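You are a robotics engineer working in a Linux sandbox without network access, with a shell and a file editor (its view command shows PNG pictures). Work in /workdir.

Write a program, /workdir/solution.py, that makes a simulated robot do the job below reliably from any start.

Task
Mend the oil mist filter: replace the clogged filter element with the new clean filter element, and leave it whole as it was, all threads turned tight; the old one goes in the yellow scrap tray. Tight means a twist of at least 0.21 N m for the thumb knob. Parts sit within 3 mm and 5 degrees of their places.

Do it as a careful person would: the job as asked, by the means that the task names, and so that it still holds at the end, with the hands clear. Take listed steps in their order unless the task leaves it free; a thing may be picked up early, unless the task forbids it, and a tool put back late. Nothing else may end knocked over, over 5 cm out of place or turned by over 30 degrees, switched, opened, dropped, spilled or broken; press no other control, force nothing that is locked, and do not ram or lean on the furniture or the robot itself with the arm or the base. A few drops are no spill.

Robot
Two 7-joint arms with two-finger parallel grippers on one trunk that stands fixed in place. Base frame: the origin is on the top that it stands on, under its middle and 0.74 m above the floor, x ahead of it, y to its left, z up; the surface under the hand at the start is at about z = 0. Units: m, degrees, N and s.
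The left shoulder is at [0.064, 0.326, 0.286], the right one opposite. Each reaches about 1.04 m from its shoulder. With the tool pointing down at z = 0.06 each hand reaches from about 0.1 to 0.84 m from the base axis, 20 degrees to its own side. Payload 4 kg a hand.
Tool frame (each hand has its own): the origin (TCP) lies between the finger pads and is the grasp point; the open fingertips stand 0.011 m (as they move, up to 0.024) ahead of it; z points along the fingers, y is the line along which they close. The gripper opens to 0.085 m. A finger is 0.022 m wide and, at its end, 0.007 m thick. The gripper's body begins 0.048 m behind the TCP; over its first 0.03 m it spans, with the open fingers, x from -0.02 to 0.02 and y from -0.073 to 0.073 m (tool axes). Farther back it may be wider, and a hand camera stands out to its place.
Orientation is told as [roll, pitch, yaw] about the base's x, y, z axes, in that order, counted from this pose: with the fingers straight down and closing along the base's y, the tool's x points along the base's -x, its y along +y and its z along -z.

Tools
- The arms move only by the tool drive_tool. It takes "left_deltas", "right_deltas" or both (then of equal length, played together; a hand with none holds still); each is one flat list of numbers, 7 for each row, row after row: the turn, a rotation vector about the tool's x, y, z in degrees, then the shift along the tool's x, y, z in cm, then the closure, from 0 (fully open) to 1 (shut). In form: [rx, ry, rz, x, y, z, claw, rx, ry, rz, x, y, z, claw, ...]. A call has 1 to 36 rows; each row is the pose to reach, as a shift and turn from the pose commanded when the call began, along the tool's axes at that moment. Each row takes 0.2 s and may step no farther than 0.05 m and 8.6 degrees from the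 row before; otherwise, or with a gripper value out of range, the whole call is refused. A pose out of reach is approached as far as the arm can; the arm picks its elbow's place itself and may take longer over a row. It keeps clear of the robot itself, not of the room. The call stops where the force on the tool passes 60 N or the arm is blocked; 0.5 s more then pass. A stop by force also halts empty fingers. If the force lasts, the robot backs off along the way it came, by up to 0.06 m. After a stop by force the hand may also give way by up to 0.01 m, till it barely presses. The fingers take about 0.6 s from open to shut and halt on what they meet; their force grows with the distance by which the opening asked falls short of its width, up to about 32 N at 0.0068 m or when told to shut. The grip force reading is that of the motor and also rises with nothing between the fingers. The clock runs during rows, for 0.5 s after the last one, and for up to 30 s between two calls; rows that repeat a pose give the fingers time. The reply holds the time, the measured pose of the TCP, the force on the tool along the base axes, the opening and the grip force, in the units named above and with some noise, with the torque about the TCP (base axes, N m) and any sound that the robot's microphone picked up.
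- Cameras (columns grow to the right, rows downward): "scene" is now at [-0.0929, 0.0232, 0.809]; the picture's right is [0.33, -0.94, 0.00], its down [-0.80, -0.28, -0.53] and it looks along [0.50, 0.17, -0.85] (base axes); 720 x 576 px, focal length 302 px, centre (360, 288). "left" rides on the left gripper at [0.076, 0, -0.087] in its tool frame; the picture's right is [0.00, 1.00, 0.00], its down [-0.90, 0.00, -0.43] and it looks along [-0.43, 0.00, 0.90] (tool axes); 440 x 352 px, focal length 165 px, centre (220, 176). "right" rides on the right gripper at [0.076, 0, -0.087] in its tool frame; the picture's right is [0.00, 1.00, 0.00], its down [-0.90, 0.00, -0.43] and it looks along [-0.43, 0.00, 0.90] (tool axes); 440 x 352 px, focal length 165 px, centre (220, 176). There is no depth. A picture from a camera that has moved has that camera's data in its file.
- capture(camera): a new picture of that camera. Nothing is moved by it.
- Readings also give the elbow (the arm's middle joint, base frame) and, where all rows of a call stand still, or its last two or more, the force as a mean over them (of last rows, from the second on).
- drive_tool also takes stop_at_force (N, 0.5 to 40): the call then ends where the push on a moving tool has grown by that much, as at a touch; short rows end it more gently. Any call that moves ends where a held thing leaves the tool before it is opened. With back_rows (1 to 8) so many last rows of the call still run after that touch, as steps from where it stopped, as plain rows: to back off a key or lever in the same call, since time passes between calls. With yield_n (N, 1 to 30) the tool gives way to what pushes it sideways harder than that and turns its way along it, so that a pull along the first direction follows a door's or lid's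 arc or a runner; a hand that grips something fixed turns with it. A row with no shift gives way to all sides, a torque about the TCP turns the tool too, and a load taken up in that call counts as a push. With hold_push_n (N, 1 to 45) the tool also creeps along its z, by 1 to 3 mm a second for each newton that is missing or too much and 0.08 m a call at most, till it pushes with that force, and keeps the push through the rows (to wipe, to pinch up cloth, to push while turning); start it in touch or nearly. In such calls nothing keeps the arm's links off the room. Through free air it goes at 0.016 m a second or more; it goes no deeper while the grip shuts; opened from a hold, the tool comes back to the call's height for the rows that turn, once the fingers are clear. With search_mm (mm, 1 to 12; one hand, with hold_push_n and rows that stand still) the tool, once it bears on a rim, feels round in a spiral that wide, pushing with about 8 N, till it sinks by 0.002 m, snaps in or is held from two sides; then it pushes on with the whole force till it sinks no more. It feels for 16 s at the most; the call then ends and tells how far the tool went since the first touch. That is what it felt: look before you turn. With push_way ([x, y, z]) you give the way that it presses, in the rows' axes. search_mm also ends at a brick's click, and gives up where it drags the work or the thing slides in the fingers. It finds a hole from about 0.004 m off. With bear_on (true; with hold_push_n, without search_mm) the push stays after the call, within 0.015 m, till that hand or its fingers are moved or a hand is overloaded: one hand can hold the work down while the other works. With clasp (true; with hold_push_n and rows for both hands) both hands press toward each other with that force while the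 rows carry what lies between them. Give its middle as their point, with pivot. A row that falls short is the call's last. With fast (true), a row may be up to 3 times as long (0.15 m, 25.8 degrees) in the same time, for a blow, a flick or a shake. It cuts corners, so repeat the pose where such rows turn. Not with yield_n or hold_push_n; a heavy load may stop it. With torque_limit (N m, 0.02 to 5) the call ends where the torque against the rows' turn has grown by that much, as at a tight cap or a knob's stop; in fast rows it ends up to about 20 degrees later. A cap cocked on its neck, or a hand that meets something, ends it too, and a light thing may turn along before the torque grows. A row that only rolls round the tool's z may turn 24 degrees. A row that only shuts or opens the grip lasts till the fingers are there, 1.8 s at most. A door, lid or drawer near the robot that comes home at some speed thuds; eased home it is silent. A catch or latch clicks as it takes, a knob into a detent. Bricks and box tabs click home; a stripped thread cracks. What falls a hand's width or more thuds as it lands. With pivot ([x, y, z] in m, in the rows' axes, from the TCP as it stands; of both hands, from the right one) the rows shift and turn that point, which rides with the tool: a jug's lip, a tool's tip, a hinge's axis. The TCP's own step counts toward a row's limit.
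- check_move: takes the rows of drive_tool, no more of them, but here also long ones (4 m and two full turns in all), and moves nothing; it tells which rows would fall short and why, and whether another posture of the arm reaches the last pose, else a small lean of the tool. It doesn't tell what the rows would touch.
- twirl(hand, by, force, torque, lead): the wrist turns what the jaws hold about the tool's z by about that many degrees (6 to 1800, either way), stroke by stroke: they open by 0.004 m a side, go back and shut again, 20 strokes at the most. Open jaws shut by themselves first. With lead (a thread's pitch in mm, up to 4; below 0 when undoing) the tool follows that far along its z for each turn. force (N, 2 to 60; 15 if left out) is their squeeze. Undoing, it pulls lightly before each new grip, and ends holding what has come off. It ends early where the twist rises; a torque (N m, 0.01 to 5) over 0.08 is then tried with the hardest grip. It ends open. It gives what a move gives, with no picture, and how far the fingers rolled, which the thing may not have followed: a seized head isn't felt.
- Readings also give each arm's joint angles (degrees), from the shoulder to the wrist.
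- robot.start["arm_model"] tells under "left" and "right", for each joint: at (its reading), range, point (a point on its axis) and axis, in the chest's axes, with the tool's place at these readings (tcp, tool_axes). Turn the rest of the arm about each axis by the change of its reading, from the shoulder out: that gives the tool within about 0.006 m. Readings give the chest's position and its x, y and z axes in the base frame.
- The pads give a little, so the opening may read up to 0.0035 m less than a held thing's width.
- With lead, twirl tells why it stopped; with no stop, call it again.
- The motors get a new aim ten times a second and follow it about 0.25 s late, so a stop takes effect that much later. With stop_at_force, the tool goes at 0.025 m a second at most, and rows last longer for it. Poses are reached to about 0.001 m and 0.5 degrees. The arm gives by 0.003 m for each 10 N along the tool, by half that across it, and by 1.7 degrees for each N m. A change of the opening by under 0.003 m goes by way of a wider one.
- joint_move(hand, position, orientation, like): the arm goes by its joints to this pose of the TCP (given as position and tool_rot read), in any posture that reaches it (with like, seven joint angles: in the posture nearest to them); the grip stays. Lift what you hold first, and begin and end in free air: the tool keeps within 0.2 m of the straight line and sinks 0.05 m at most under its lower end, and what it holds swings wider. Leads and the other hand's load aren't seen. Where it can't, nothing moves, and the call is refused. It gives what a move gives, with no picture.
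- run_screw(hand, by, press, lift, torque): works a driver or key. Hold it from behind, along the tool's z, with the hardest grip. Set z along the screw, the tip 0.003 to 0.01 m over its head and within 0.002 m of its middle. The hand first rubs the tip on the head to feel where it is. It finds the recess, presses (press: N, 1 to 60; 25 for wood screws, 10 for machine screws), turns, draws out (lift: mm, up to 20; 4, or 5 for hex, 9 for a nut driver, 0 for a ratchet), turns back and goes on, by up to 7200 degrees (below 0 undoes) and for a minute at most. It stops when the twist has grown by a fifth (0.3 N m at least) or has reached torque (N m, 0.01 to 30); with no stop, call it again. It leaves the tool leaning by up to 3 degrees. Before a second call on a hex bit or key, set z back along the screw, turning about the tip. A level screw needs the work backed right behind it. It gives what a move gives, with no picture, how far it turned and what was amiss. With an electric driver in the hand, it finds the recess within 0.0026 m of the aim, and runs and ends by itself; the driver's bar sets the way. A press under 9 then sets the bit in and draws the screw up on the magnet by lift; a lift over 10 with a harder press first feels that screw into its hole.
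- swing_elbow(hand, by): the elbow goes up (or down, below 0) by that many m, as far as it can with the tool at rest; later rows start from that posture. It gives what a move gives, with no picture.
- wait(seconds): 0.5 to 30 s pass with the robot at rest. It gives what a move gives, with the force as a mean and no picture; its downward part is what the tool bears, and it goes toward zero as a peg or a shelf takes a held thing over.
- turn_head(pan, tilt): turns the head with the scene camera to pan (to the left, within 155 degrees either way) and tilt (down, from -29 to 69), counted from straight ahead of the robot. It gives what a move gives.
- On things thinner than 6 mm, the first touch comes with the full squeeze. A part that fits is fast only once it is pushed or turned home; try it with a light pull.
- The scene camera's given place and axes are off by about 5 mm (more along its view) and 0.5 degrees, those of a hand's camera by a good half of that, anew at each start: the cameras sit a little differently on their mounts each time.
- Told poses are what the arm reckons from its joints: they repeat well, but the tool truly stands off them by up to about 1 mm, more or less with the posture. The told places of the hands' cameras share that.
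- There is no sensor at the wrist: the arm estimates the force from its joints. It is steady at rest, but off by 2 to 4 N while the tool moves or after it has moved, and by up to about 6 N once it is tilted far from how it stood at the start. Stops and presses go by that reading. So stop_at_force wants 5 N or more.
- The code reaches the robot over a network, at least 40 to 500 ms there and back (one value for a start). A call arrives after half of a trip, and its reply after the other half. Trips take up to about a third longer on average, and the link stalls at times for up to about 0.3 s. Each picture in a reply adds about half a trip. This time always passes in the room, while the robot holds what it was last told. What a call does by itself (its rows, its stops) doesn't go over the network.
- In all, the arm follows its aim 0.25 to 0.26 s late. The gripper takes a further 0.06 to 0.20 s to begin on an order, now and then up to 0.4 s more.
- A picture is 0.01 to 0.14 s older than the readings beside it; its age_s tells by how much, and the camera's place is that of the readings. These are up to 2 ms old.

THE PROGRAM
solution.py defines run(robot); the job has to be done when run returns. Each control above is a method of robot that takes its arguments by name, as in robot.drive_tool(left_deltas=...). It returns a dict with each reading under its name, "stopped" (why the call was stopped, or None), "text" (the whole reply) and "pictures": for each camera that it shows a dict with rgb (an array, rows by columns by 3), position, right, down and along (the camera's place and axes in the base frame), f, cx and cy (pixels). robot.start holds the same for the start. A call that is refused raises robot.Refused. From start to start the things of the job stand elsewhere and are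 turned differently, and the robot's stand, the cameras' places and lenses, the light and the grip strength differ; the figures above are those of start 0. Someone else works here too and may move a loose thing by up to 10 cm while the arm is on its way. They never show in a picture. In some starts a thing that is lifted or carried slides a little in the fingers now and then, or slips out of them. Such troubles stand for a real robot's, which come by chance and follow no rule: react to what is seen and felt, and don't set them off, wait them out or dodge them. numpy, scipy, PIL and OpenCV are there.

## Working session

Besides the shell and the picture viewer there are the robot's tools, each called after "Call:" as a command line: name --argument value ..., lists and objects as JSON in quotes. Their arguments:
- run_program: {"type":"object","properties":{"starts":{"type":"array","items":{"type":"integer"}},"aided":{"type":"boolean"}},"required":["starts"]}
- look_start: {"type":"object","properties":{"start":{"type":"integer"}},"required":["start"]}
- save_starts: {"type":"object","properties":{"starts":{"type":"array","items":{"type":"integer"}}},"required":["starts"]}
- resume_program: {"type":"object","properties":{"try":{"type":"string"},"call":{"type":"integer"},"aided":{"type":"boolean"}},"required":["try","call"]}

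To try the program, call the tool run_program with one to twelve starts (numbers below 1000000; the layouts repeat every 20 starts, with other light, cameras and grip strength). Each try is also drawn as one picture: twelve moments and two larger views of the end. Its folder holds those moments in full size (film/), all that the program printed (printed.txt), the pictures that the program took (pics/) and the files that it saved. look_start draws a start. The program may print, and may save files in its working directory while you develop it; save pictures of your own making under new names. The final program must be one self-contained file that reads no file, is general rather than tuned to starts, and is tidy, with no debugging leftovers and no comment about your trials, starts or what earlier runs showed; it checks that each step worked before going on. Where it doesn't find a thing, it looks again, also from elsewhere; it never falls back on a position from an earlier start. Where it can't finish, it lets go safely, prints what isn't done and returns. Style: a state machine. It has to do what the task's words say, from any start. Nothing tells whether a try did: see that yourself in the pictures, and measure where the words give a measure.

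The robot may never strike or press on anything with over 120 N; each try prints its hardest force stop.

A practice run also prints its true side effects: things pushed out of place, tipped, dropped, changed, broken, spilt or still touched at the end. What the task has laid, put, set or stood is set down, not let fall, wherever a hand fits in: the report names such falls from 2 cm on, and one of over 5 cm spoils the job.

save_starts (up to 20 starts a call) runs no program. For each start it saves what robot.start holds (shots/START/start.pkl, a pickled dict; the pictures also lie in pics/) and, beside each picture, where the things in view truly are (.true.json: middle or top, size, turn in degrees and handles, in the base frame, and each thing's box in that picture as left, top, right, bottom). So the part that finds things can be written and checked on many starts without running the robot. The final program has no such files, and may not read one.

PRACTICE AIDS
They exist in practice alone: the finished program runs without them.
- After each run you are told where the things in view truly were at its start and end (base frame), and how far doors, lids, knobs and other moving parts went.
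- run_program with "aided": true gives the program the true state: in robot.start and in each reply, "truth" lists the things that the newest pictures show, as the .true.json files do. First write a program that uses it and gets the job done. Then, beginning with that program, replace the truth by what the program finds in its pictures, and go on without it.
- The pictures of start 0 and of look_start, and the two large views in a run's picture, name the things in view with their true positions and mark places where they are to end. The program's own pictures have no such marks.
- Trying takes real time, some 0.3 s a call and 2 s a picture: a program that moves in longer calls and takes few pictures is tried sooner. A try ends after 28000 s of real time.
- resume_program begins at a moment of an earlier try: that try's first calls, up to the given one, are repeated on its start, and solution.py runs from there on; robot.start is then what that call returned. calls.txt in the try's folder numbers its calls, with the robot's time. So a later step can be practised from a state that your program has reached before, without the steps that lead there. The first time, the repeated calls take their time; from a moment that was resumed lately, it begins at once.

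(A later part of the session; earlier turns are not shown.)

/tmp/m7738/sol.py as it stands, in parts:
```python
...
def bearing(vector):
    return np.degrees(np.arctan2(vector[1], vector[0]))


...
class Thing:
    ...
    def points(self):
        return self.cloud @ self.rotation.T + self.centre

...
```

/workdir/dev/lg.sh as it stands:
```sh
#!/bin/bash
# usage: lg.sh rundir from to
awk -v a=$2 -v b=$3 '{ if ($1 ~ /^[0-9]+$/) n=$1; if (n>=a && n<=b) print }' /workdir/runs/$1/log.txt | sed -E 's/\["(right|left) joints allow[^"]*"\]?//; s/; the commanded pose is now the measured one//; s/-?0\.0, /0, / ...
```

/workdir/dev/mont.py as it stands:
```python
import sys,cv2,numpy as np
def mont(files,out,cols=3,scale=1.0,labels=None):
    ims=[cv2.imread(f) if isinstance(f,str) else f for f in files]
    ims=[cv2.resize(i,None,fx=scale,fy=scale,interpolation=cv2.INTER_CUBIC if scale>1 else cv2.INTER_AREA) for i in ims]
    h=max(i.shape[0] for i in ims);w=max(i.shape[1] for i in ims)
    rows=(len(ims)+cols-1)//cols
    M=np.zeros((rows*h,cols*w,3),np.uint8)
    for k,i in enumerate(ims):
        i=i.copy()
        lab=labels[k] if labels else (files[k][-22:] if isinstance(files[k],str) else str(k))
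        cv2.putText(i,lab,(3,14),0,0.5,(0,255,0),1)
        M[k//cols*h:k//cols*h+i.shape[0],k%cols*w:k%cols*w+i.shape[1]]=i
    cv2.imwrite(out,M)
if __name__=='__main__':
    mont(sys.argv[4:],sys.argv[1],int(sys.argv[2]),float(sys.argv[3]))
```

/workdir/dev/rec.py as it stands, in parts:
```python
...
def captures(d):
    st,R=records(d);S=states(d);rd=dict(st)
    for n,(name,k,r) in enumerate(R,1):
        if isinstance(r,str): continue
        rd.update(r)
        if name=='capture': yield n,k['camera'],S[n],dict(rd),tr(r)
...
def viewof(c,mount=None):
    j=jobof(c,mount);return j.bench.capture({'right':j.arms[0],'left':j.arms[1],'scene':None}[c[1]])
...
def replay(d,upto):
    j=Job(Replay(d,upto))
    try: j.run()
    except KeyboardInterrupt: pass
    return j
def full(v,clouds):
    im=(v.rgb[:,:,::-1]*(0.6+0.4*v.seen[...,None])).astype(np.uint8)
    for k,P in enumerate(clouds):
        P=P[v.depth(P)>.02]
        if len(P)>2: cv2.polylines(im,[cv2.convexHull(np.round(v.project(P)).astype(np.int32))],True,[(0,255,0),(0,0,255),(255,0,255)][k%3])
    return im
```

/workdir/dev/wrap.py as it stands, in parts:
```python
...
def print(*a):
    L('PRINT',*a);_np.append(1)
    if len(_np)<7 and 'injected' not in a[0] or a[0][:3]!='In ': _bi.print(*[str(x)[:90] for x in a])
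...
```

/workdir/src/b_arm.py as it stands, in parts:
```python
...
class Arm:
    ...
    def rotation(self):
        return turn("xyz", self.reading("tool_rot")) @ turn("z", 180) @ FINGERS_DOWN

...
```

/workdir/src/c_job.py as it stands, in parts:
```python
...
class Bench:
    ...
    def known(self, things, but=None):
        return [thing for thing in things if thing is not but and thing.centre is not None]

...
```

```bash
cd /workdir; sed -n 481,1100p src/c_job.py
```

```text
            return State.SEARCH
        score, centre, rotation = bench.find_anyhow(views, part, middle, 0.13, self.phantoms())
        if score < self.least_score:
            self.faint_finds.append((score + 0.05 * len(views), centre, rotation))
            return State.SEARCH
        self.ruled_out, part.strayed = [], True
        axis = rotation[:, 2] * np.sign(rotation[2, 2] or 1)
        bench.note(part, centre, tipped(axis if axis[2] < 0.985 else UP))
        bench.settle(part)
        if apart(centre, middle) > 0.07 and not is_level(part.rotation):
            return State.STUDY
        seated = part is not self.knob and self.is_centred() and abs(centre[2] - part.seat) < 0.003
        if self.goal is Goal.ROD and seated and not self.visits[State.CHECK_SEAT]:
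            return State.CHECK_SEAT
        return State.APPROACH

    def grasp(self):
        arm, (position, rotation) = self.arm, self.aim
        self.misses.append(self.part.centre)
        self.close_on_part(position, rotation)
        self.misses = []
        offset = (self.part.centre - arm.position) @ arm.rotation
        self.hold = offset * [1, 0, 1], rotation.T @ self.part.rotation
        return State.LIFT

    def unscrew(self):
        """Undo the knob stroke by stroke, until it follows a light pull."""
        arm, knob = self.arm, self.knob
        low, high = self.sweep()
        arm.roll(arm.twist(arm.position, arm.rotation) - low)
        self.close_on_part(*self.over_rod(self.grasp_height(knob), low))
        offset = (knob.centre - arm.position) @ arm.rotation
        rise = THREAD_PITCH * (high - low) / 360
        for _ in range(int(0.011 / rise)):
            if arm.roll(low - high, -rise):
                raise Mishap("the hand was stopped while undoing the knob")
            knob.centre = knob.centre + rise * UP
            if knob.centre[2] - knob.height / 2 > THREAD_START - 0.0015 and self.follows_pull():
                self.hold = offset * [1, 0, 1], FINGERS_DOWN
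                return State.LIFT
            arm.grip(knob.diameter + 0.012)
            arm.roll(high - low)
            arm.grip(0)
        raise Mishap("the knob has not come off")

    def lift(self):
        """Take the part up, and choose by how it lies in the hand what to do with it."""
        arm, part, axis = self.arm, self.part, self.hold[1][:, 2]
        on_rod = self.bench.over_stand(part)
        self.unstack()
        top = at_height(arm.position, max(self.safe_height(arm), arm.position[2]))
        if arm.move(top, step=0.02, guard=15 if on_rod else None):
            self.check_grip()
            arm.move(self.aim[0], step=0.003, guard=TOUCH)
            self.release(part.centre)
            raise Mishap(f"the {part.name} caught on the rod")
        self.check_grip()
        self.aim = None
        if part.upturned or abs(axis[0]) > 0.7 and part is not self.clogged:
            return State.TURN_UP
        ready = self.goal is Goal.ROD and arm is self.worker and axis[2] < -0.995
        return State.MOUNT if ready else State.SET_DOWN

    def turn_up(self):
        """Hand a lying or upturned part over, top first, to the other hand held level."""
        giver, part = self.arm, self.part
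        taker, = (arm for arm in self.arms if arm is not giver)
        meeting, across = np.array([0.35, 0.06, 0.265]), np.array([0.0, taker.mirror, 0.0])
        giving = facing(bearing(across))
        if on_end(self.hold[1]):
            giving = pointing(-across, [0.6, 0, 1])
        axis = giving @ self.hold[1][:, 2]
        axis *= np.sign(axis @ across)
        giving = Rotation.align_vectors([across], [axis])[0].as_matrix() @ giving
        taking = pointing(across, giving[:, 1] * np.sign(giving[0, 1]))
        give_at = meeting - giving @ self.hold[0]
        take_at = meeting - (self.grasp_height(part) - part.centre[2]) * across
        self.travel(giver, *giver.rest)
        self.pass_over(taker, take_at - 0.06 * across, taking)
        self.pass_over(giver, give_at + 0.03 * across, giving)
        giver.move(give_at, giving)
        self.check_grip()
        taker.grip(part.diameter + 2 * GRIP_SLACK)
        if taker.move(take_at, taking, step=0.004, guard=10):
            raise Mishap("the hands touched")
        taker.grip(0)
        if not self.grips_part(taker):
            taker.grip(part.diameter + 2 * GRIP_SLACK)
            raise Mishap(f"the second hand missed the {part.name}")
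        self.arm, self.hold = taker, ((meeting - take_at) @ taking, FINGERS_DOWN)
        giver.grip(part.diameter + GRIP_SLACK)
        self.part_hands()
        return State.SET_DOWN

    def set_down(self):
        """Set the part in the tray or on a free spot, by touch, and see that it stays."""
        bench, arm, part = self.bench, self.arm, self.part
        centre, position, rotation = self.plan_place()
        self.failed_spots.append(centre)
        self.travel(arm, position, rotation)
        if bench.refresh(self.look_past_part(), but=part):
            return State.SET_DOWN
        arm.move(position + 0.032 * UP, rotation, step=0.012)
        if not arm.move(position - 0.016 * UP, rotation, step=0.0025, guard=TOUCH):
            raise Mishap(f"the {part.name} met no support")
        if arm.position[2] > position[2] + 0.022:
            raise Mishap(f"something is under the {part.name}")
        self.release(centre)
        view = bench.capture(arm)
        score, part.centre, _ = bench.find_again(view, part, 0.02)
        if score < FAIR_SCORE or apart(part.centre, centre) > 0.012:
            return State.STUDY
        part.resting = True
        return State.NEXT_STEP if self.goal_is_met(handy=True) else State.APPROACH

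    def mount(self):
        """Lower the part over the rod, feeling for the hole wherever it stops short."""
        bench, arm, part = self.bench, self.arm, self.part
        self.travel(arm, *self.over_rod(0))
        view = self.look_past_part()
        if bench.sight_stand(view) > 0.01:
            return State.MOUNT if self.choose_worker() is arm else State.SET_DOWN
        if self.visits[State.SET_DOWN] % 3 < 2 and not self.measure_hold(view):
            return State.SET_DOWN
        seat, tolerance, widths = at_height(bench.stand.centre, part.seat), 0.003, (3, 4, 5, 0)
        if part is self.knob:
            seat[2], widths = THREAD_START + part.height / 2, (3, 0)
            tolerance = -np.inf if self.visits[State.TIGHTEN] else 0.0002
        position, rotation = self.carrying_pose(seat, arm.azimuth(seat))
        arm.move(at_height(position, arm.position[2] - 0.006), rotation)
        for width in widths:
            past_seat = at_height(arm.position, position[2] - 0.012)
            arm.move(past_seat, rotation, step=0.003, guard=TOUCH)
            if arm.position[2] < position[2] + tolerance or not width:
                break
            arm.roll(0, hold_push_n=8, search_mm=width)
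        if arm.position[2] > position[2] + 0.004:
            self.rise(arm, guard=15)
            return State.SET_DOWN
        if part is self.knob:
            return State.TIGHTEN
        self.release(seat)
        return State.CHECK_SEAT

    def tighten(self):
        """Start the knob on its thread, run it down, and finish at the set torque."""
        arm, knob = self.arm, self.knob
        low, high = self.sweep()
        arm.roll(-low, 0.0015)
        if self.follows_pull():
            return State.MOUNT if self.visits[State.TIGHTEN] % 2 else State.SET_DOWN
        foot = THREAD_START + THREAD_PITCH * low / 360
        self.hold = None
        self.bench.note(knob, at_height(self.bench.stand.centre, foot + knob.height / 2), np.eye(3))
        arm.grip(knob.diameter + 0.012)
        arm.move(*self.over_rod(self.grasp_height(knob), low))
        fall = THREAD_PITCH * (high - low) / 360
        while knob.centre[2] - fall > knob.seat + THREAD_PITCH / 2:
            arm.roll(low - high)
            arm.grip(0)
            stopped = arm.roll(high - low, fall, torque_limit=0.3)
            arm.grip(knob.diameter + 0.012)
            knob.centre = knob.centre - fall * UP
            if stopped:
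                break
        arm.roll(low)
        arm.raise_elbow(15)
        for _ in range(4):
            reply = self.link.call("twirl", hand=arm.side, by=720, force=20, torque=TIGHT_TORQUE,
                                   lead=1000 * THREAD_PITCH)
            if "rose to the torque" in (reply["stopped"] or ""):
                arm.opening = knob.diameter + GRIP_SLACK
                return State.CHECK_SEAT
        raise Mishap("the knob did not come tight")

    def check_seat(self):
        """See that the part is centred on the rod, and feel that its top is at its height."""
        bench, arm, part = self.bench, self.worker, self.part
        self.travel(arm, *self.over_rod(0))
        view = bench.capture(arm)
        bench.sight_stand(view)
        bench.note(part, at_height(bench.stand.centre, part.seat), np.eye(3))
        if bench.likeness(view, part) < FAIR_SCORE:
            return State.STUDY
        arm.opening = 0.018
        position, rotation = self.over_rod(part.seat + part.height / 2 + finger_reach(arm.opening))
        arm.move(position + 0.02 * UP, rotation)
        touched = arm.move(position - 0.005 * UP, rotation, step=0.002, guard=TOUCH)
        seated = touched and abs(arm.position[2] - position[2]) < 0.0022
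        arm.move(position + 0.02 * UP, rotation)
        if not seated:
            return State.STUDY
        bench.stack.append(part)
        return State.NEXT_STEP

    def recover(self):
        """After a mishap, get clear and go on from where the part really is."""
        arm, part = self.arm, self.part
        self.link.call("wait", seconds=1.5)
        if self.aim is not None:
            self.failed_grasps.append(self.aim[1])
            self.aim = None
        if self.hold is not None and not self.grips_part(arm):
            self.hold, part.centre = None, at_height(arm.position, part.height / 2)
            self.failed_spots = []
        if self.hold is None:
            arm.grip(self.width + GRIP_SLACK)
        if apart(*(each.position for each in self.arms)) < 0.17:
            self.part_hands()
        self.rise(arm, guard=15)
        if self.visits[State.RECOVER] > 1:
            self.bench.refresh(next(self.lookouts()), but=part)
        if self.hold is not None:
            return State.SET_DOWN
        if part.centre is None or len(self.ruled_out) > 1:
            return State.SEARCH
        if part in self.bench.stack and len(self.failed_grasps) > 1:
            self.unstack()
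        return State.APPROACH if part in self.bench.stack else State.STUDY

    def give_up(self):
        """Set down what is held, bring the hands clear and tell what is left to do."""
        if self.steps and self.hold is None and not self.ruled_out and self.is_scrapped():
            return State.NEXT_STEP
        for action in (self.set_down, self.lower_here, self.clear_hands):
            if self.hold is not None or action == self.clear_hands:
                try:
                    action()
                except (Mishap, Stuck) as trouble:
                    print(f"While letting go: {trouble}")
        left = dict.fromkeys(goal.value.format(part.name) for part, goal in self.steps)
        print(f"Not done: {'; '.join(left) or 'move the hands clear'}.")
        return State.DONE

    def finish(self):
        self.clear_hands()
        print("The filter is whole and tight, with the clean element; the old one is in the tray.")
        return State.DONE

    # ---------------------------------------------------------------------------- planning

    def choose_worker(self):
        """The arm that can stand upright over the filter, from its foot to above the rod."""
        centre = self.bench.stand.centre
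        for arm in self.arms:
            rotation = facing(arm.azimuth(centre))
            if all(arm.posture(at_height(centre, z), rotation) is not None for z in (0.09, 0.24)):
                return arm
        raise Stuck("the filter is out of reach")

    def over_rod(self, z, twist=0):
        centre = self.bench.stand.centre
        return at_height(centre, z), facing(self.worker.azimuth(centre) + twist)

    def sweep(self):
        """The least and the greatest twist to which the hand is free to turn on the knob."""
        obstacles = above(self.bench.obstacles(self.worker, self.knob), CLEAR_HEIGHT)
        limits = []
        for way in (-1, 1):
            blocked = (twist for twist in range(45, 125, 5)
                       if open_hand_room(*self.over_rod(0.17, way * (twist + 5)), obstacles) < 0.02)
            limits.append(way * next(blocked, 125))
        return limits

    def phantoms(self):
        """Places where the fingers have missed the part more than once."""
        return [place for place in self.misses
                if sum(apart(place, other) < 0.02 for other in self.misses) > 1]

    def is_centred(self):
        return apart(self.part.centre, self.bench.stand.centre) < 0.004 and is_upright(self.part)

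    def is_scrapped(self):
        return self.goal is Goal.TRAY and self.bench.in_tray(self.part)

    def goal_is_met(self, handy):
        """Whether the part may stay where it was just seen; handy if it is easy to take there."""
        part = self.part
        if self.goal is Goal.TABLE:
            return handy and is_upright(part) and (part.resting or self.bench.out_of_the_way(part))
        return part.resting and self.is_scrapped()

    @staticmethod
    def tip_level(part):
        """How high the fingertips are over the middle of a part that is held by its upper end."""
        return max(0.002 - part.height / 2, part.height / 2 - 0.024)

    def grasp_height(self, part):
        return part.centre[2] + self.tip_level(part) + finger_reach(part.diameter)

    def safe_height(self, arm):
        """The TCP's height at which the hand and its load pass over the filter."""
        if self.hold is None or arm is not self.arm:
            return CLEAR_HEIGHT + 0.022
        return CLEAR_HEIGHT + self.hold[0][2] + half_height(self.part, self.hold[1]) + 0.002

    def awkwardness(self, arm, position, rotation, width, obstacles):
        """The cost of grasping or releasing the part in this pose; infinite if it is impossible."""
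        overhead = at_height(position, CLEAR_HEIGHT + self.part.height)
        if arm.posture(position, rotation) is None or arm.posture(overhead, rotation) is None:
            return np.inf
        boxes = hand_boxes(width, min(width + GRIP_SLACK, WIDE_OPEN))
        tips = np.concatenate([grid(*boxes[0]) * [1, side, 1] for side in (1, -1)])
        lowest = position[2] + (tips @ rotation[2]).min()
        room = np.minimum(gaps(boxes, position, rotation, above(obstacles, lowest)),
                          gaps(boxes, overhead, rotation, above(obstacles, CLEAR_HEIGHT)))
        if lowest < 0 or room.min() < 0.001:
            return np.inf
        failures = sum(abs(rotation[:, 1] @ failed[:, 1]) > 0.9 for failed in self.failed_grasps)
        tight = ramp(room, np.array([0.008, 0.008, 0.01, 0.015, 0.025, 0.025]), 0).sum()
        return 4 * tight + 3 * failures + (arm.twist(position, rotation) / 70) ** 2

    def grasps(self, arm):
        """The (position, rotation, width, cost) of each way to close the fingers on the part."""
        part, axis = self.part, self.part.rotation[:, 2]
        if on_end(part.rotation):
            upward = axis * np.sign(axis[2])
            tips = part.centre + self.tip_level(part) * upward
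            ways = [(tips, tipped(upward) @ turn("z", arm.azimuth(tips) + twist), part.diameter, 0)
                    for twist in range(-135, 136, 15)]
        else:
            inset = max(part.height / 2 - 0.015, 0) * (part is not self.clogged)
            upward, ways = unit(UP - axis[2] * axis), []
            for end in (axis, -axis):
                tips, frame = part.centre + inset * end, turn("z", bearing(end))
                ways += [(tips - 0.011 * UP, frame, part.diameter, 0),
                         (tips - 0.003 * UP, frame, part.diameter, 3),
                         (part.centre, pointing(upward, np.cross(end, UP)), part.height, 7)]
        for tips, frame, width, cost in ways:
            for lean in (0, -10, 10, -20, 20, -30, 30):
                rotation = frame @ FINGERS_DOWN @ turn("y", lean)
                slant = np.sin(np.radians(lean))
                corner = frame @ [0.014 * slant, 0, 0.011 * abs(slant)]
                yield (tips + corner - finger_reach(width) * rotation[:, 2], rotation, width,
                       cost + 2 * (lean != 0) + abs(lean) / 10)

    def plan_grasp(self):
        """The (arm, position, rotation, width) that suit the part best, if a hand can get at it."""
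        if self.part in self.bench.stack:
            return self.worker, *self.over_rod(self.grasp_height(self.part)), self.part.diameter
        options = []
        for arm in self.arms:
            obstacles = self.bench.obstacles(arm, self.part)
            short_of_tray = self.goal is Goal.TRAY and not self.bench.tray_spots(arm)
            detour = 3 * (arm is not self.worker) + 9 * short_of_tray
            options += [(self.awkwardness(arm, *grasp, obstacles) + cost + detour, arm, *grasp)
                        for *grasp, cost in self.grasps(arm)]
        for cost, arm, position, rotation, width in sorted(options, key=lambda option: option[0]):
            if np.isfinite(cost) and self.has_way(arm, position, rotation):
                return arm, position, rotation, width
        return None

    def carrying_pose(self, centre, heading):
        """The tool's pose that has the held part's middle at centre, its axis upright or level."""
        offset, attitude = self.hold
        axis = FINGERS_DOWN @ attitude[:, 2]
        upward = axis * np.sign(axis[2]) if on_end(attitude) else UP - axis[2] * axis
        rotation = turn("z", heading) @ tipped(upward).T @ FINGERS_DOWN
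        position = centre - rotation @ offset
        foot = centre[2] - half_height(self.part, rotation @ attitude)
        tips = position[2] + finger_reach(self.width) * rotation[2, 2] - 0.011 * abs(rotation[2, 0])
        return position + max(foot + 0.0005 - tips, 0) * UP, rotation

    def plan_place(self):
        """Where the held part is to rest, and the tool's pose for it."""
        bench, arm, part = self.bench, self.arm, self.part
        obstacles = bench.obstacles(arm, part)
        spots = [spot for spot in bench.free_spots(part, self.worker)
                 if 0.2 < apart(spot, arm.shoulder) < 0.68]
        if self.goal is Goal.TRAY:
            spots = bench.tray_spots(arm) + spots
        for failed in self.failed_spots:
            spots = [spot for spot in spots if apart(spot, failed) > (0.015 if spot[2] else 0.05)]
        for spot in spots[:300]:
            centre = spot + (part.height if on_end(self.hold[1]) else part.diameter) / 2 * UP
            poses = [self.carrying_pose(centre, arm.azimuth(spot) + twist)
                     for twist in range(-120, 121, 20)]
            costs = [self.awkwardness(arm, *pose, self.width, obstacles) for pose in poses]
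            if np.isfinite(min(costs)) and self.has_way(arm, *poses[np.argmin(costs)]):
                return centre, *poses[np.argmin(costs)]
        raise Stuck(f"there is no room for the {part.name}")

    def viewpoints(self, centre):
        """An arm and up to three of its poses that look at this place from different sides."""
        def behind_filter(pose):
            sight = np.linspace(centre, (centre + pose[0] + pose[1] @ CAMERA) / 2, 8)
            distances = apart(sight, self.bench.stand.centre)
            return distances[0] > 0.035 > distances.min()

        plans = []
        for arm in sorted(self.arms, key=lambda each: each is not self.worker):
            azimuth, radius = arm.azimuth(centre), np.clip(apart(centre, arm.shoulder), 0.24, 0.66)
            middle = arm.station(azimuth, radius, self.safe_height(arm))
            obstacles = self.bench.obstacles(arm, self.part)
            places = [middle + turn("z", azimuth) @ [*shift, 0] for shift in VIEW_SHIFTS]
            poses = sorted(((place, facing(azimuth)) for place in places), key=behind_filter)
            poses = [pose for pose in poses if self.can_visit(arm, *pose, obstacles)]
            merit = min(len(poses), 3) - 20 * round(apart(middle, centre), 3) if poses else -np.inf
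            plans.append((merit, arm, poses[2::-1]))
        return max(plans, key=lambda plan: plan[0])[1:]

    def can_visit(self, arm, position, rotation, obstacles):
        return (arm.posture(position, rotation) is not None
                and open_hand_room(position, rotation, obstacles) > 0.015
                and self.has_way(arm, position, rotation))

    def ways(self, arm, position, rotation):
        """Routes to high over a pose, the widest first, each with the hand's room along it."""
        end = at_height(position, max(position[2], self.safe_height(arm)))
        obstacles = above(self.bench.obstacles(arm, self.part), CLEAR_HEIGHT)
        for radius in (1, 0.5, 0.42, 0.34, 0.27):
            poses = arm.route(end, rotation, radius)
            yield poses, np.array([open_hand_room(*pose, obstacles) for pose in poses])

    def has_way(self, arm, position, rotation):
        return any(np.all(room > 0.002) for _, room in self.ways(arm, position, rotation))

    # ------------------------------------------------------------------------------ moving

    def rise(self, arm, guard=None):
        top = at_height(arm.position, self.safe_height(arm))
        if arm.position[2] < top[2] - 0.003 and arm.move(top, step=0.03, guard=guard, within=0.02):
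            raise Mishap("the hand is held down")

    def send_to_rest(self, arm):
        if apart(arm.position, arm.rest[0]) > 0.02:
            self.pass_over(arm, *arm.rest)

    def clear_hands(self):
        for arm in self.arms:
            self.send_to_rest(arm)

    def travel(self, arm, position, rotation):
        """Put the other arm to rest, and bring this one high over a pose."""
        for other in self.arms:
            if other is not arm:
                self.send_to_rest(other)
        self.arm = arm
        self.pass_over(arm, position, rotation)
        if self.hold is not None:
            self.check_grip()

    def pass_over(self, arm, position, rotation):
        """Go round the shoulder to high over a pose, with the hand drawn in as the way needs."""
        def tightness(way):
            return round((ramp(way[1], 0.03, 0) ** 2 + 5 * (way[1] < 0.002)).sum(), 1)

        self.rise(arm)
        if self.hold is None or arm is not self.arm:
            arm.opening = WIDE_OPEN
        for widest in (0, 2, 4):
            poses, _ = min(list(self.ways(arm, position, rotation))[widest:], key=tightness)
            if arm.follow(poses):
                return
        raise Mishap(f"the {arm.side} arm found no way")

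    def part_hands(self):
        """Draw the idle hand back from a handover and bring it to rest."""
        idle, = (arm for arm in self.arms if arm is not self.arm)
        idle.move(idle.position - 0.05 * idle.rotation[:, 2])
        self.send_to_rest(idle)

    def lookouts(self):
        """Views of the table: from the head, from the hands at rest, then from other places."""
        self.clear_hands()
        self.link.call("turn_head", pan=10, tilt=64)
        yield self.bench.capture()
        yield from map(self.bench.capture, self.arms)
        for arm in self.arms:
            for azimuth, radius in LOOKOUTS[arm.side]:
                pose = arm.station(azimuth, radius, 0.22), facing(azimuth)
                if self.can_visit(arm, *pose, self.bench.obstacles(arm, self.part)):
                    self.travel(arm, *pose)
                    yield self.bench.capture(arm)

    # ---------------------------------------------------------------------------- handling

    def unstack(self):
        self.part.handled, self.part.resting = True, False
        if self.part in self.bench.stack:
            self.bench.stack.remove(self.part)

    def grips_part(self, arm):
        return abs(arm.reading("grip_width") - self.width + 0.001) < 0.0045

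    def check_grip(self):
        if not self.grips_part(self.arm):
            raise Mishap(f"the {self.part.name} is not in the fingers")

    def close_on_part(self, position, rotation):
        arm = self.arm
        arm.opening = min(self.width + GRIP_SLACK, WIDE_OPEN)
        depth = min(2 * half_height(self.part, self.part.rotation), 0.036)
        arm.move(position + (depth + 0.006) * UP, rotation)
        touched = arm.move(position, rotation, step=0.004, guard=8)
        if touched and arm.position[2] > position[2] + 0.003:
            raise Mishap(f"the fingers met something over the {self.part.name}")
        arm.grip(0)
        self.check_grip()

    def release(self, centre):
        arm, part = self.arm, self.part
        axis = arm.rotation @ self.hold[1][:, 2]
        self.bench.note(part, centre, tipped(UP if on_end(self.hold[1]) else at_height(axis, 0)))
        self.hold, self.failed_spots = None, []
        arm.grip(self.width + GRIP_SLACK)
        arm.move(arm.position + 0.05 * UP, step=0.015)
        arm.grip(WIDE_OPEN)

    def follows_pull(self):
        """Whether the gripped knob comes along when the hand draws back a little."""
        before = self.arm.position[2]
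        self.arm.roll(0, -0.005)
        if self.arm.position[2] > before + 0.002:
            return True
        self.arm.roll(0, 0.005)
        return False

    def look_past_part(self):
        arm, (offset, attitude) = self.arm, self.hold
        self.bench.note(self.part, arm.position + arm.rotation @ offset, arm.rotation @ attitude)
        return self.bench.capture(arm)

    def measure_hold(self, view):
        """See how the part sits in the fingers by now; tells whether that is well enough."""
        arm, part = self.arm, self.part
        views = self.bench.masked([view], part, perched=True)
        slid = part.centre + np.outer(span(-0.016, 0.016, 0.002), arm.rotation[:, 2])
        _, centre, _ = search(views, part, slid, [part.rotation], 0.002)
        score, centre, _ = refine(views, part, centre, part.rotation, rise=0.005)
        slide = (centre - part.centre) @ arm.rotation * [1, 0, 1]
        slide *= (abs(slide) > 0.003) & (score > FAIR_SCORE)
        self.hold = self.hold[0] + slide, self.hold[1]
        return not slide.any() if part is self.knob else abs(slide[0]) < 0.005

    def lower_here(self):
        arm = self.arm
        arm.move(at_height(arm.position, finger_reach(0)), step=0.004, guard=TOUCH)
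        self.release(arm.position + arm.rotation @ self.hold[0])


def run(robot):
    Job(robot).run()
```

```bash
cd /workdir; ls runs | tail -40; ls runs/024_start95; dev/lg.sh runs/024_start95 1 30 200; cat dev/rec.py; cat dev/t20.py; cat dev/pic.py; ls shots
```

```text
014_start56
014_start57
014_start58
015_start100
015_start101
015_start102
015_start103
015_start104
015_start105
015_start106
015_start107
015_start108
015_start109
015_start110
015_start111
016_start106
016_start49
016_start58
016_start63
016_start65
016_start72
017_start106
018_start106
019_start106
020_start106
021_start106
022_start106
023_start106
024_start81
024_start82
024_start86
024_start89
024_start92
024_start93
024_start94
024_start95
024_start96
024_start97
024_start98
024_start99
calls.txt
film
film.png
log.txt
pics
printed.txt
rec.pkl
solution.py
import sys,pickle,glob,os
sys.path.insert(0,'/workdir/dev')
from mock import *
from mont import mont
np.set_printoptions(precision=1,suppress=True,linewidth=220)
def records(d):
    f=open(d+'/rec.pkl','rb');st=pickle.load(f);out=[]
    while True:
        try: out.append(pickle.load(f))
        except EOFError: return st,out
def tr(r):
    t=r.get('truth') or [];return {x['name']:x for x in (t.get('things',t) if isinstance(t,dict) else t)}
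def states(d):
    """call number -> state line"""
    cur=None;S={}
    for l in open(d+'/log.txt'):
        if l.startswith('=='): cur=l
        elif l.split() and l.split()[0].isdigit(): S[int(l.split()[0])]=cur
    return S
def captures(d):
    st,R=records(d);S=states(d);rd=dict(st)
    for n,(name,k,r) in enumerate(R,1):
        if isinstance(r,str): continue
        rd.update(r)
        if name=='capture': yield n,k['camera'],S[n],dict(rd),tr(r)
NAMES=[p.name for p in make_parts()]
def partof(line): return next(n for n in NAMES if n in line)
def tool(rd,side): return np.array(rd[side+'_position']),turn('xyz',rd[side+'_tool_rot'])@np.diag([-1.,1,-1])
def overlay(v,clouds,S=5,half=48,at=None):
    c=np.round(v.project(clouds[0]).mean(0) if at is None else at).astype(int)-half
    M=np.array([[S,0,(0.5-c[0])*S-.5],[0,S,(0.5-c[1])*S-.5]],float)
    im=cv2.warpAffine((v.rgb[:,:,::-1]*(0.6+0.4*v.seen[...,None])).astype(np.uint8),M,(int(2*half*S),int(2*half*S)),flags=cv2.INTER_CUBIC)
    for k,P in enumerate(clouds):
        for a in outline(v.project(P)[None],50,64)[0][0]: cv2.circle(im,tuple(np.round(M[:,:2]@a+M[:,2]).astype(int).tolist()),1,[(0,255,0),(0,0,255),(255,0,255)][k%3],-1)
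    return im
def mount_of(d,side='right'):
    """camera mount from the calibration pictures"""
    cs=[c for c in captures(d) if 'CALIBRATE' in c[2] and c[1]==side][:4]
    if not cs: return np.zeros(6)
    st=make_furniture()[0];kn=make_parts()[-1];t=cs[-1][4]['filter stand'];st.centre=at_height(t['centre'],0);st.rotation=turn('z',t['yaw']);kn.centre=at_height(st.centre,kn.seat)
    views=[viewof(c) for c in cs]
    def model(ch):
        o=[]
        for v in views:
            v.correct(ch[3:]);o+=[(v,t.colour,t.corners@(turn('z',ch[2])@t.rotation).T+t.centre+[*ch[:2],0]) for t in (st,kn)]
        return o
    return fit(model,[.01,.01,5]+[.003]*3+[.3]*3)[3:]
def jobof(c,mount=None):
    class R:
        start=c[3];Refused=KeyError
        def capture(s,camera): return c[3]
    j=Job(R());b=j.bench
    for th,k,o in((b.stand,'filter stand',0),(b.tray,'yellow scrap tray',0),(b.leaflet,'filter leaflet',90)):
        b.note(th,*((at_height(c[4][k]['centre'],0),turn('z',c[4][k]['yaw']+o)) if k in c[4] else (np.array([2.,2,0]),np.eye(3))))
    if mount is not None: j.arms[0].mount=mount
    return j
def viewof(c,mount=None):
    j=jobof(c,mount);return j.bench.capture({'right':j.arms[0],'left':j.arms[1],'scene':None}[c[1]])
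class Replay:
    """feeds the recorded replies to the program as it was run (sol of that run), up to a call"""
    class Refused(Exception): pass
    def __init__(s,d,upto): s.start,s.R=records(d);s.n=0;s.upto=upto
    def __getattr__(s,name):
        def f(**k):
            if s.n>=s.upto: raise KeyboardInterrupt
            nm,_,r=s.R[s.n];s.n+=1;assert nm==name,(s.n,nm,name);return r
        return f
def replay(d,upto):
    j=Job(Replay(d,upto))
    try: j.run()
    except KeyboardInterrupt: pass
    return j
def full(v,clouds):
    im=(v.rgb[:,:,::-1]*(0.6+0.4*v.seen[...,None])).astype(np.uint8)
    for k,P in enumerate(clouds):
        P=P[v.depth(P)>.02]
        if len(P)>2: cv2.polylines(im,[cv2.convexHull(np.round(v.project(P)).astype(np.int32))],True,[(0,255,0),(0,0,255),(255,0,255)][k%3])
    return im
from rec import *
seen=set()
for d in sorted(glob.glob('runs/01[012]_*')):
    n=d.split('start')[1]
    if n in seen: continue
    seen.add(n)
    cs=list(captures(d))[:30];c=next(c for c in cs if c[1]=='scene');T={}
    for x in cs[::-1]: T.update(x[4])
    class R:
        start=c[3];Refused=KeyError
        def capture(s,camera): return c[3]
    t0=time.time();j=Job(R());b=j.bench;v=b.capture();b.map_table(v);o=[]
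    for th,k in ((b.leaflet,'filter leaflet'),(b.stand,'filter stand'),(b.tray,'yellow scrap tray')):
        s,ce,ro=b.find_flat(v,th,*in_sight(v));b.note(th,ce,ro)
        o.append(f"{s:.2f} {1000*apart(ce,np.array(T[k]['centre'])) if k in T else -1:.0f} |")
    print(n,(b.corners*1000).round().ravel(),np.ptp(b.corners,axis=0)*1000,len(b.clutter),*o,round(time.time()-t0,1))
from rec import *
# usage: run:call[:map] ...
ims=[];labs=[]
for a in sys.argv[2:]:
    d,n,*m=a.split(':');c=next(c for c in captures('runs/'+d) if c[0]>=int(n));v=viewof(c)
    im=np.dstack([v.maps[m[0]]*255]*3) if m else np.asarray(c[3]['pictures'][c[1]]['rgb'])[:,:,::-1]
    ims.append(np.ascontiguousarray(im).astype(np.uint8));labs.append(f'{d}:{c[0]}')
mont(ims,'v/a.png',int(sys.argv[1]),labels=labs)
0
1
10
11
12
13
14
15
16
17
18
19
2
3
4
5
6
7
8
9awk: fatal: cannot open file `/workdir/runs/runs/024_start95/log.txt' for reading: No such file or directory
```

```bash
cd /workdir; dev/lg.sh 024_start95 1 45 170 | grep -E "==|capture"; cat dev/mock.py | head -20; cat > dev/t25.py <<'E'
from rec import *
d='runs/024_start95'
j=replay(d,23);b=j.bench
print(b.leaflet.centre, bearing(b.leaflet.rotation[:,0]), b.corners*1000, b.stand.centre*1000,b.tray.centre*1000)
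cs=[c for c in captures(d) if c[1]=='scene'][:2]
ims=[]
for c in cs:
    v=viewof(c);print(c[0],c[4].get('filter leaflet'))
    ims.append(full(v,[t.points() for t in b.known([b.leaflet,b.stand,b.tray])]))
mont(ims,'v/a.png',2)
E
cd /workdir; export OMP_NUM_THREADS=1; python -W ignore dev/t25.py
```

```text
6 capture scene true [0.239,0.196,0.028] [0,0.056] tilt 0 yaw 157.0 stand [0.333,0.059] -6.0
== CALIBRATE clean filter element TABLE None [0. 0. 1.] stand [0.3495 0.0606 0. ] hold None rt 22
9 capture right true [0.239,0.196,0.028] [0,0.056] tilt 0 yaw 157.0 stand [0.333,0.059] -6.0
12 capture right true [0.239,0.196,0.028] [0,0.056] tilt 0 yaw 157.0 stand [0.333,0.059] -6.0
14 capture right true [0.239,0.196,0.028] [0,0.056] tilt 0 yaw 157.0 stand [0.333,0.059] -6.0
16 capture right true [0.239,0.196,0.028] [0,0.056] tilt 0 yaw 157.0 stand [0.333,0.059] -6.0
== SEARCH clean filter element TABLE None [0. 0. 1.] stand [0.3327 0.0586 0. ] hold None rt 38
22 capture scene true [0.239,0.196,0.028] [0,0.056] tilt 0 yaw 157.0 stand [0.333,0.059] -6.0
== STUDY clean filter element TABLE [0.4293 0.0691 0.0201] [-0.4057 0.914 0. ] stand [0.3327 0.0586 0. ] hold None rt 48
24 capture right true [0.239,0.196,0.028] [0,0.056] tilt 0 yaw 157.0 stand [0.333,0.059] -6.0
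26 capture right true [0.239,0.196,0.028] [0,0.056] tilt 0 yaw 157.0 stand [0.333,0.059] -6.0
28 capture right true [0.239,0.196,0.028] [0,0.056] tilt 0 yaw 157.0 stand [0.333,0.059] -6.0
== APPROACH clean filter element TABLE [ 0.5166 -0.0632 0.021 ] [0.0257 0.9997 0. ] stand [0.3327 0.0586 0. ] hold None rt 57
31 capture right true [0.239,0.196,0.028] [0,0.056] tilt 0 yaw 157.0 stand [0.333,0.059] -6.0
33 capture right true [0.239,0.196,0.028] [0,0.056] tilt 0 yaw 157.0 stand [0.333,0.059] -6.0
== STUDY clean filter element TABLE [0.5177 0.0586 0.021 ] [0.0257 0.9997 0. ] stand [0.3327 0.0586 0. ] hold None rt 66
37 capture right true [0.239,0.196,0.028] [0,0.056] tilt 0 yaw 157.0 stand [0.333,0.059] -6.0
39 capture right true [0.239,0.196,0.028] [0,0.056] tilt 0 yaw 157.0 stand [0.333,0.059] -6.0
41 capture right true [0.239,0.196,0.028] [0,0.056] tilt 0 yaw 157.0 stand [0.333,0.059] -6.0
== APPROACH clean filter element TABLE [0.5205 0.0528 0.021 ] [0.0298 0.9996 0. ] stand [0.3327 0.0586 0. ] hold None rt 79
44 capture right true [0.239,0.196,0.028] [0,0.056] tilt 0 yaw 157.0 stand [0.333,0.059] -6.0
== STUDY clean filter element TABLE [ 0.5154 -0.056 0.021 ] [0.0298 0.9996 0. ] stand [0.3327 0.0586 0. ] hold None rt 85
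"""Crude kinematic stand-in, only to shake out logic errors."""
import sys,pickle,glob,json,time,importlib.util,traceback
import numpy as np,cv2
src=''.join(open(f'/workdir/src/{n}.py').read() for n in('a_see','b_arm','c_job'));import os;os.makedirs(f'/tmp/m{os.getpid()}');open(f'/tmp/m{os.getpid()}/sol.py','w').write(src)
sys.path.insert(0,f'/tmp/m{os.getpid()}');import sol;from sol import *
def fk(m,q):
    T=np.eye(4)
    for a0,a,p,ax in zip(m['at'],q,m['point'],m['axis']):
        R=from_rotvec(unit(np.array(ax))*(a-a0));M=np.eye(4);M[:3,:3]=R;M[:3,3]=p-R@p;T=T@M
    return T[:3,:3]@m['tcp']+T[:3,3]+[0,0,.286],T[:3,:3]@np.array(m['tool_axes']).T
COL={'light':(215,210,205),'pale':(215,210,205),'brown':(75,50,28),'red':(185,75,50),'blue':(70,110,160),'dark':(62,60,60),'grey':(104,102,102),'yellow':(180,142,45)}
class Mock:
    class Refused(Exception): pass
    def __init__(s,n,faults=()):
        s.start=pickle.load(open(f'/workdir/shots/{n}/start.pkl','rb'));T={};s.n=0;s.faults=list(faults);s.jm=0
        for f in glob.glob(f'/workdir/shots/{n}/pics/*.true.json'):
            t=json.load(open(f));T.update({x['name']:x for x in (t.get('things',t) if isinstance(t,dict) else t)})
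        s.parts=make_parts();s.stand,s.tray,s.leaf=make_furniture()
        for th,k,o in((s.stand,'filter stand',0),(s.tray,'yellow scrap tray',0),(s.leaf,'filter leaflet',90)):
            th.centre=at_height(T[k]['centre'],0);th.rotation=turn('z',T[k]['yaw']+o)
[0.6 0.1 0. ] -2.0009669333504907 [[ -60. -553.]
 [ 762.  788.]] [332.7  58.6   0. ] [ 380.1 -194.2    0. ]
6 None
22 None
```

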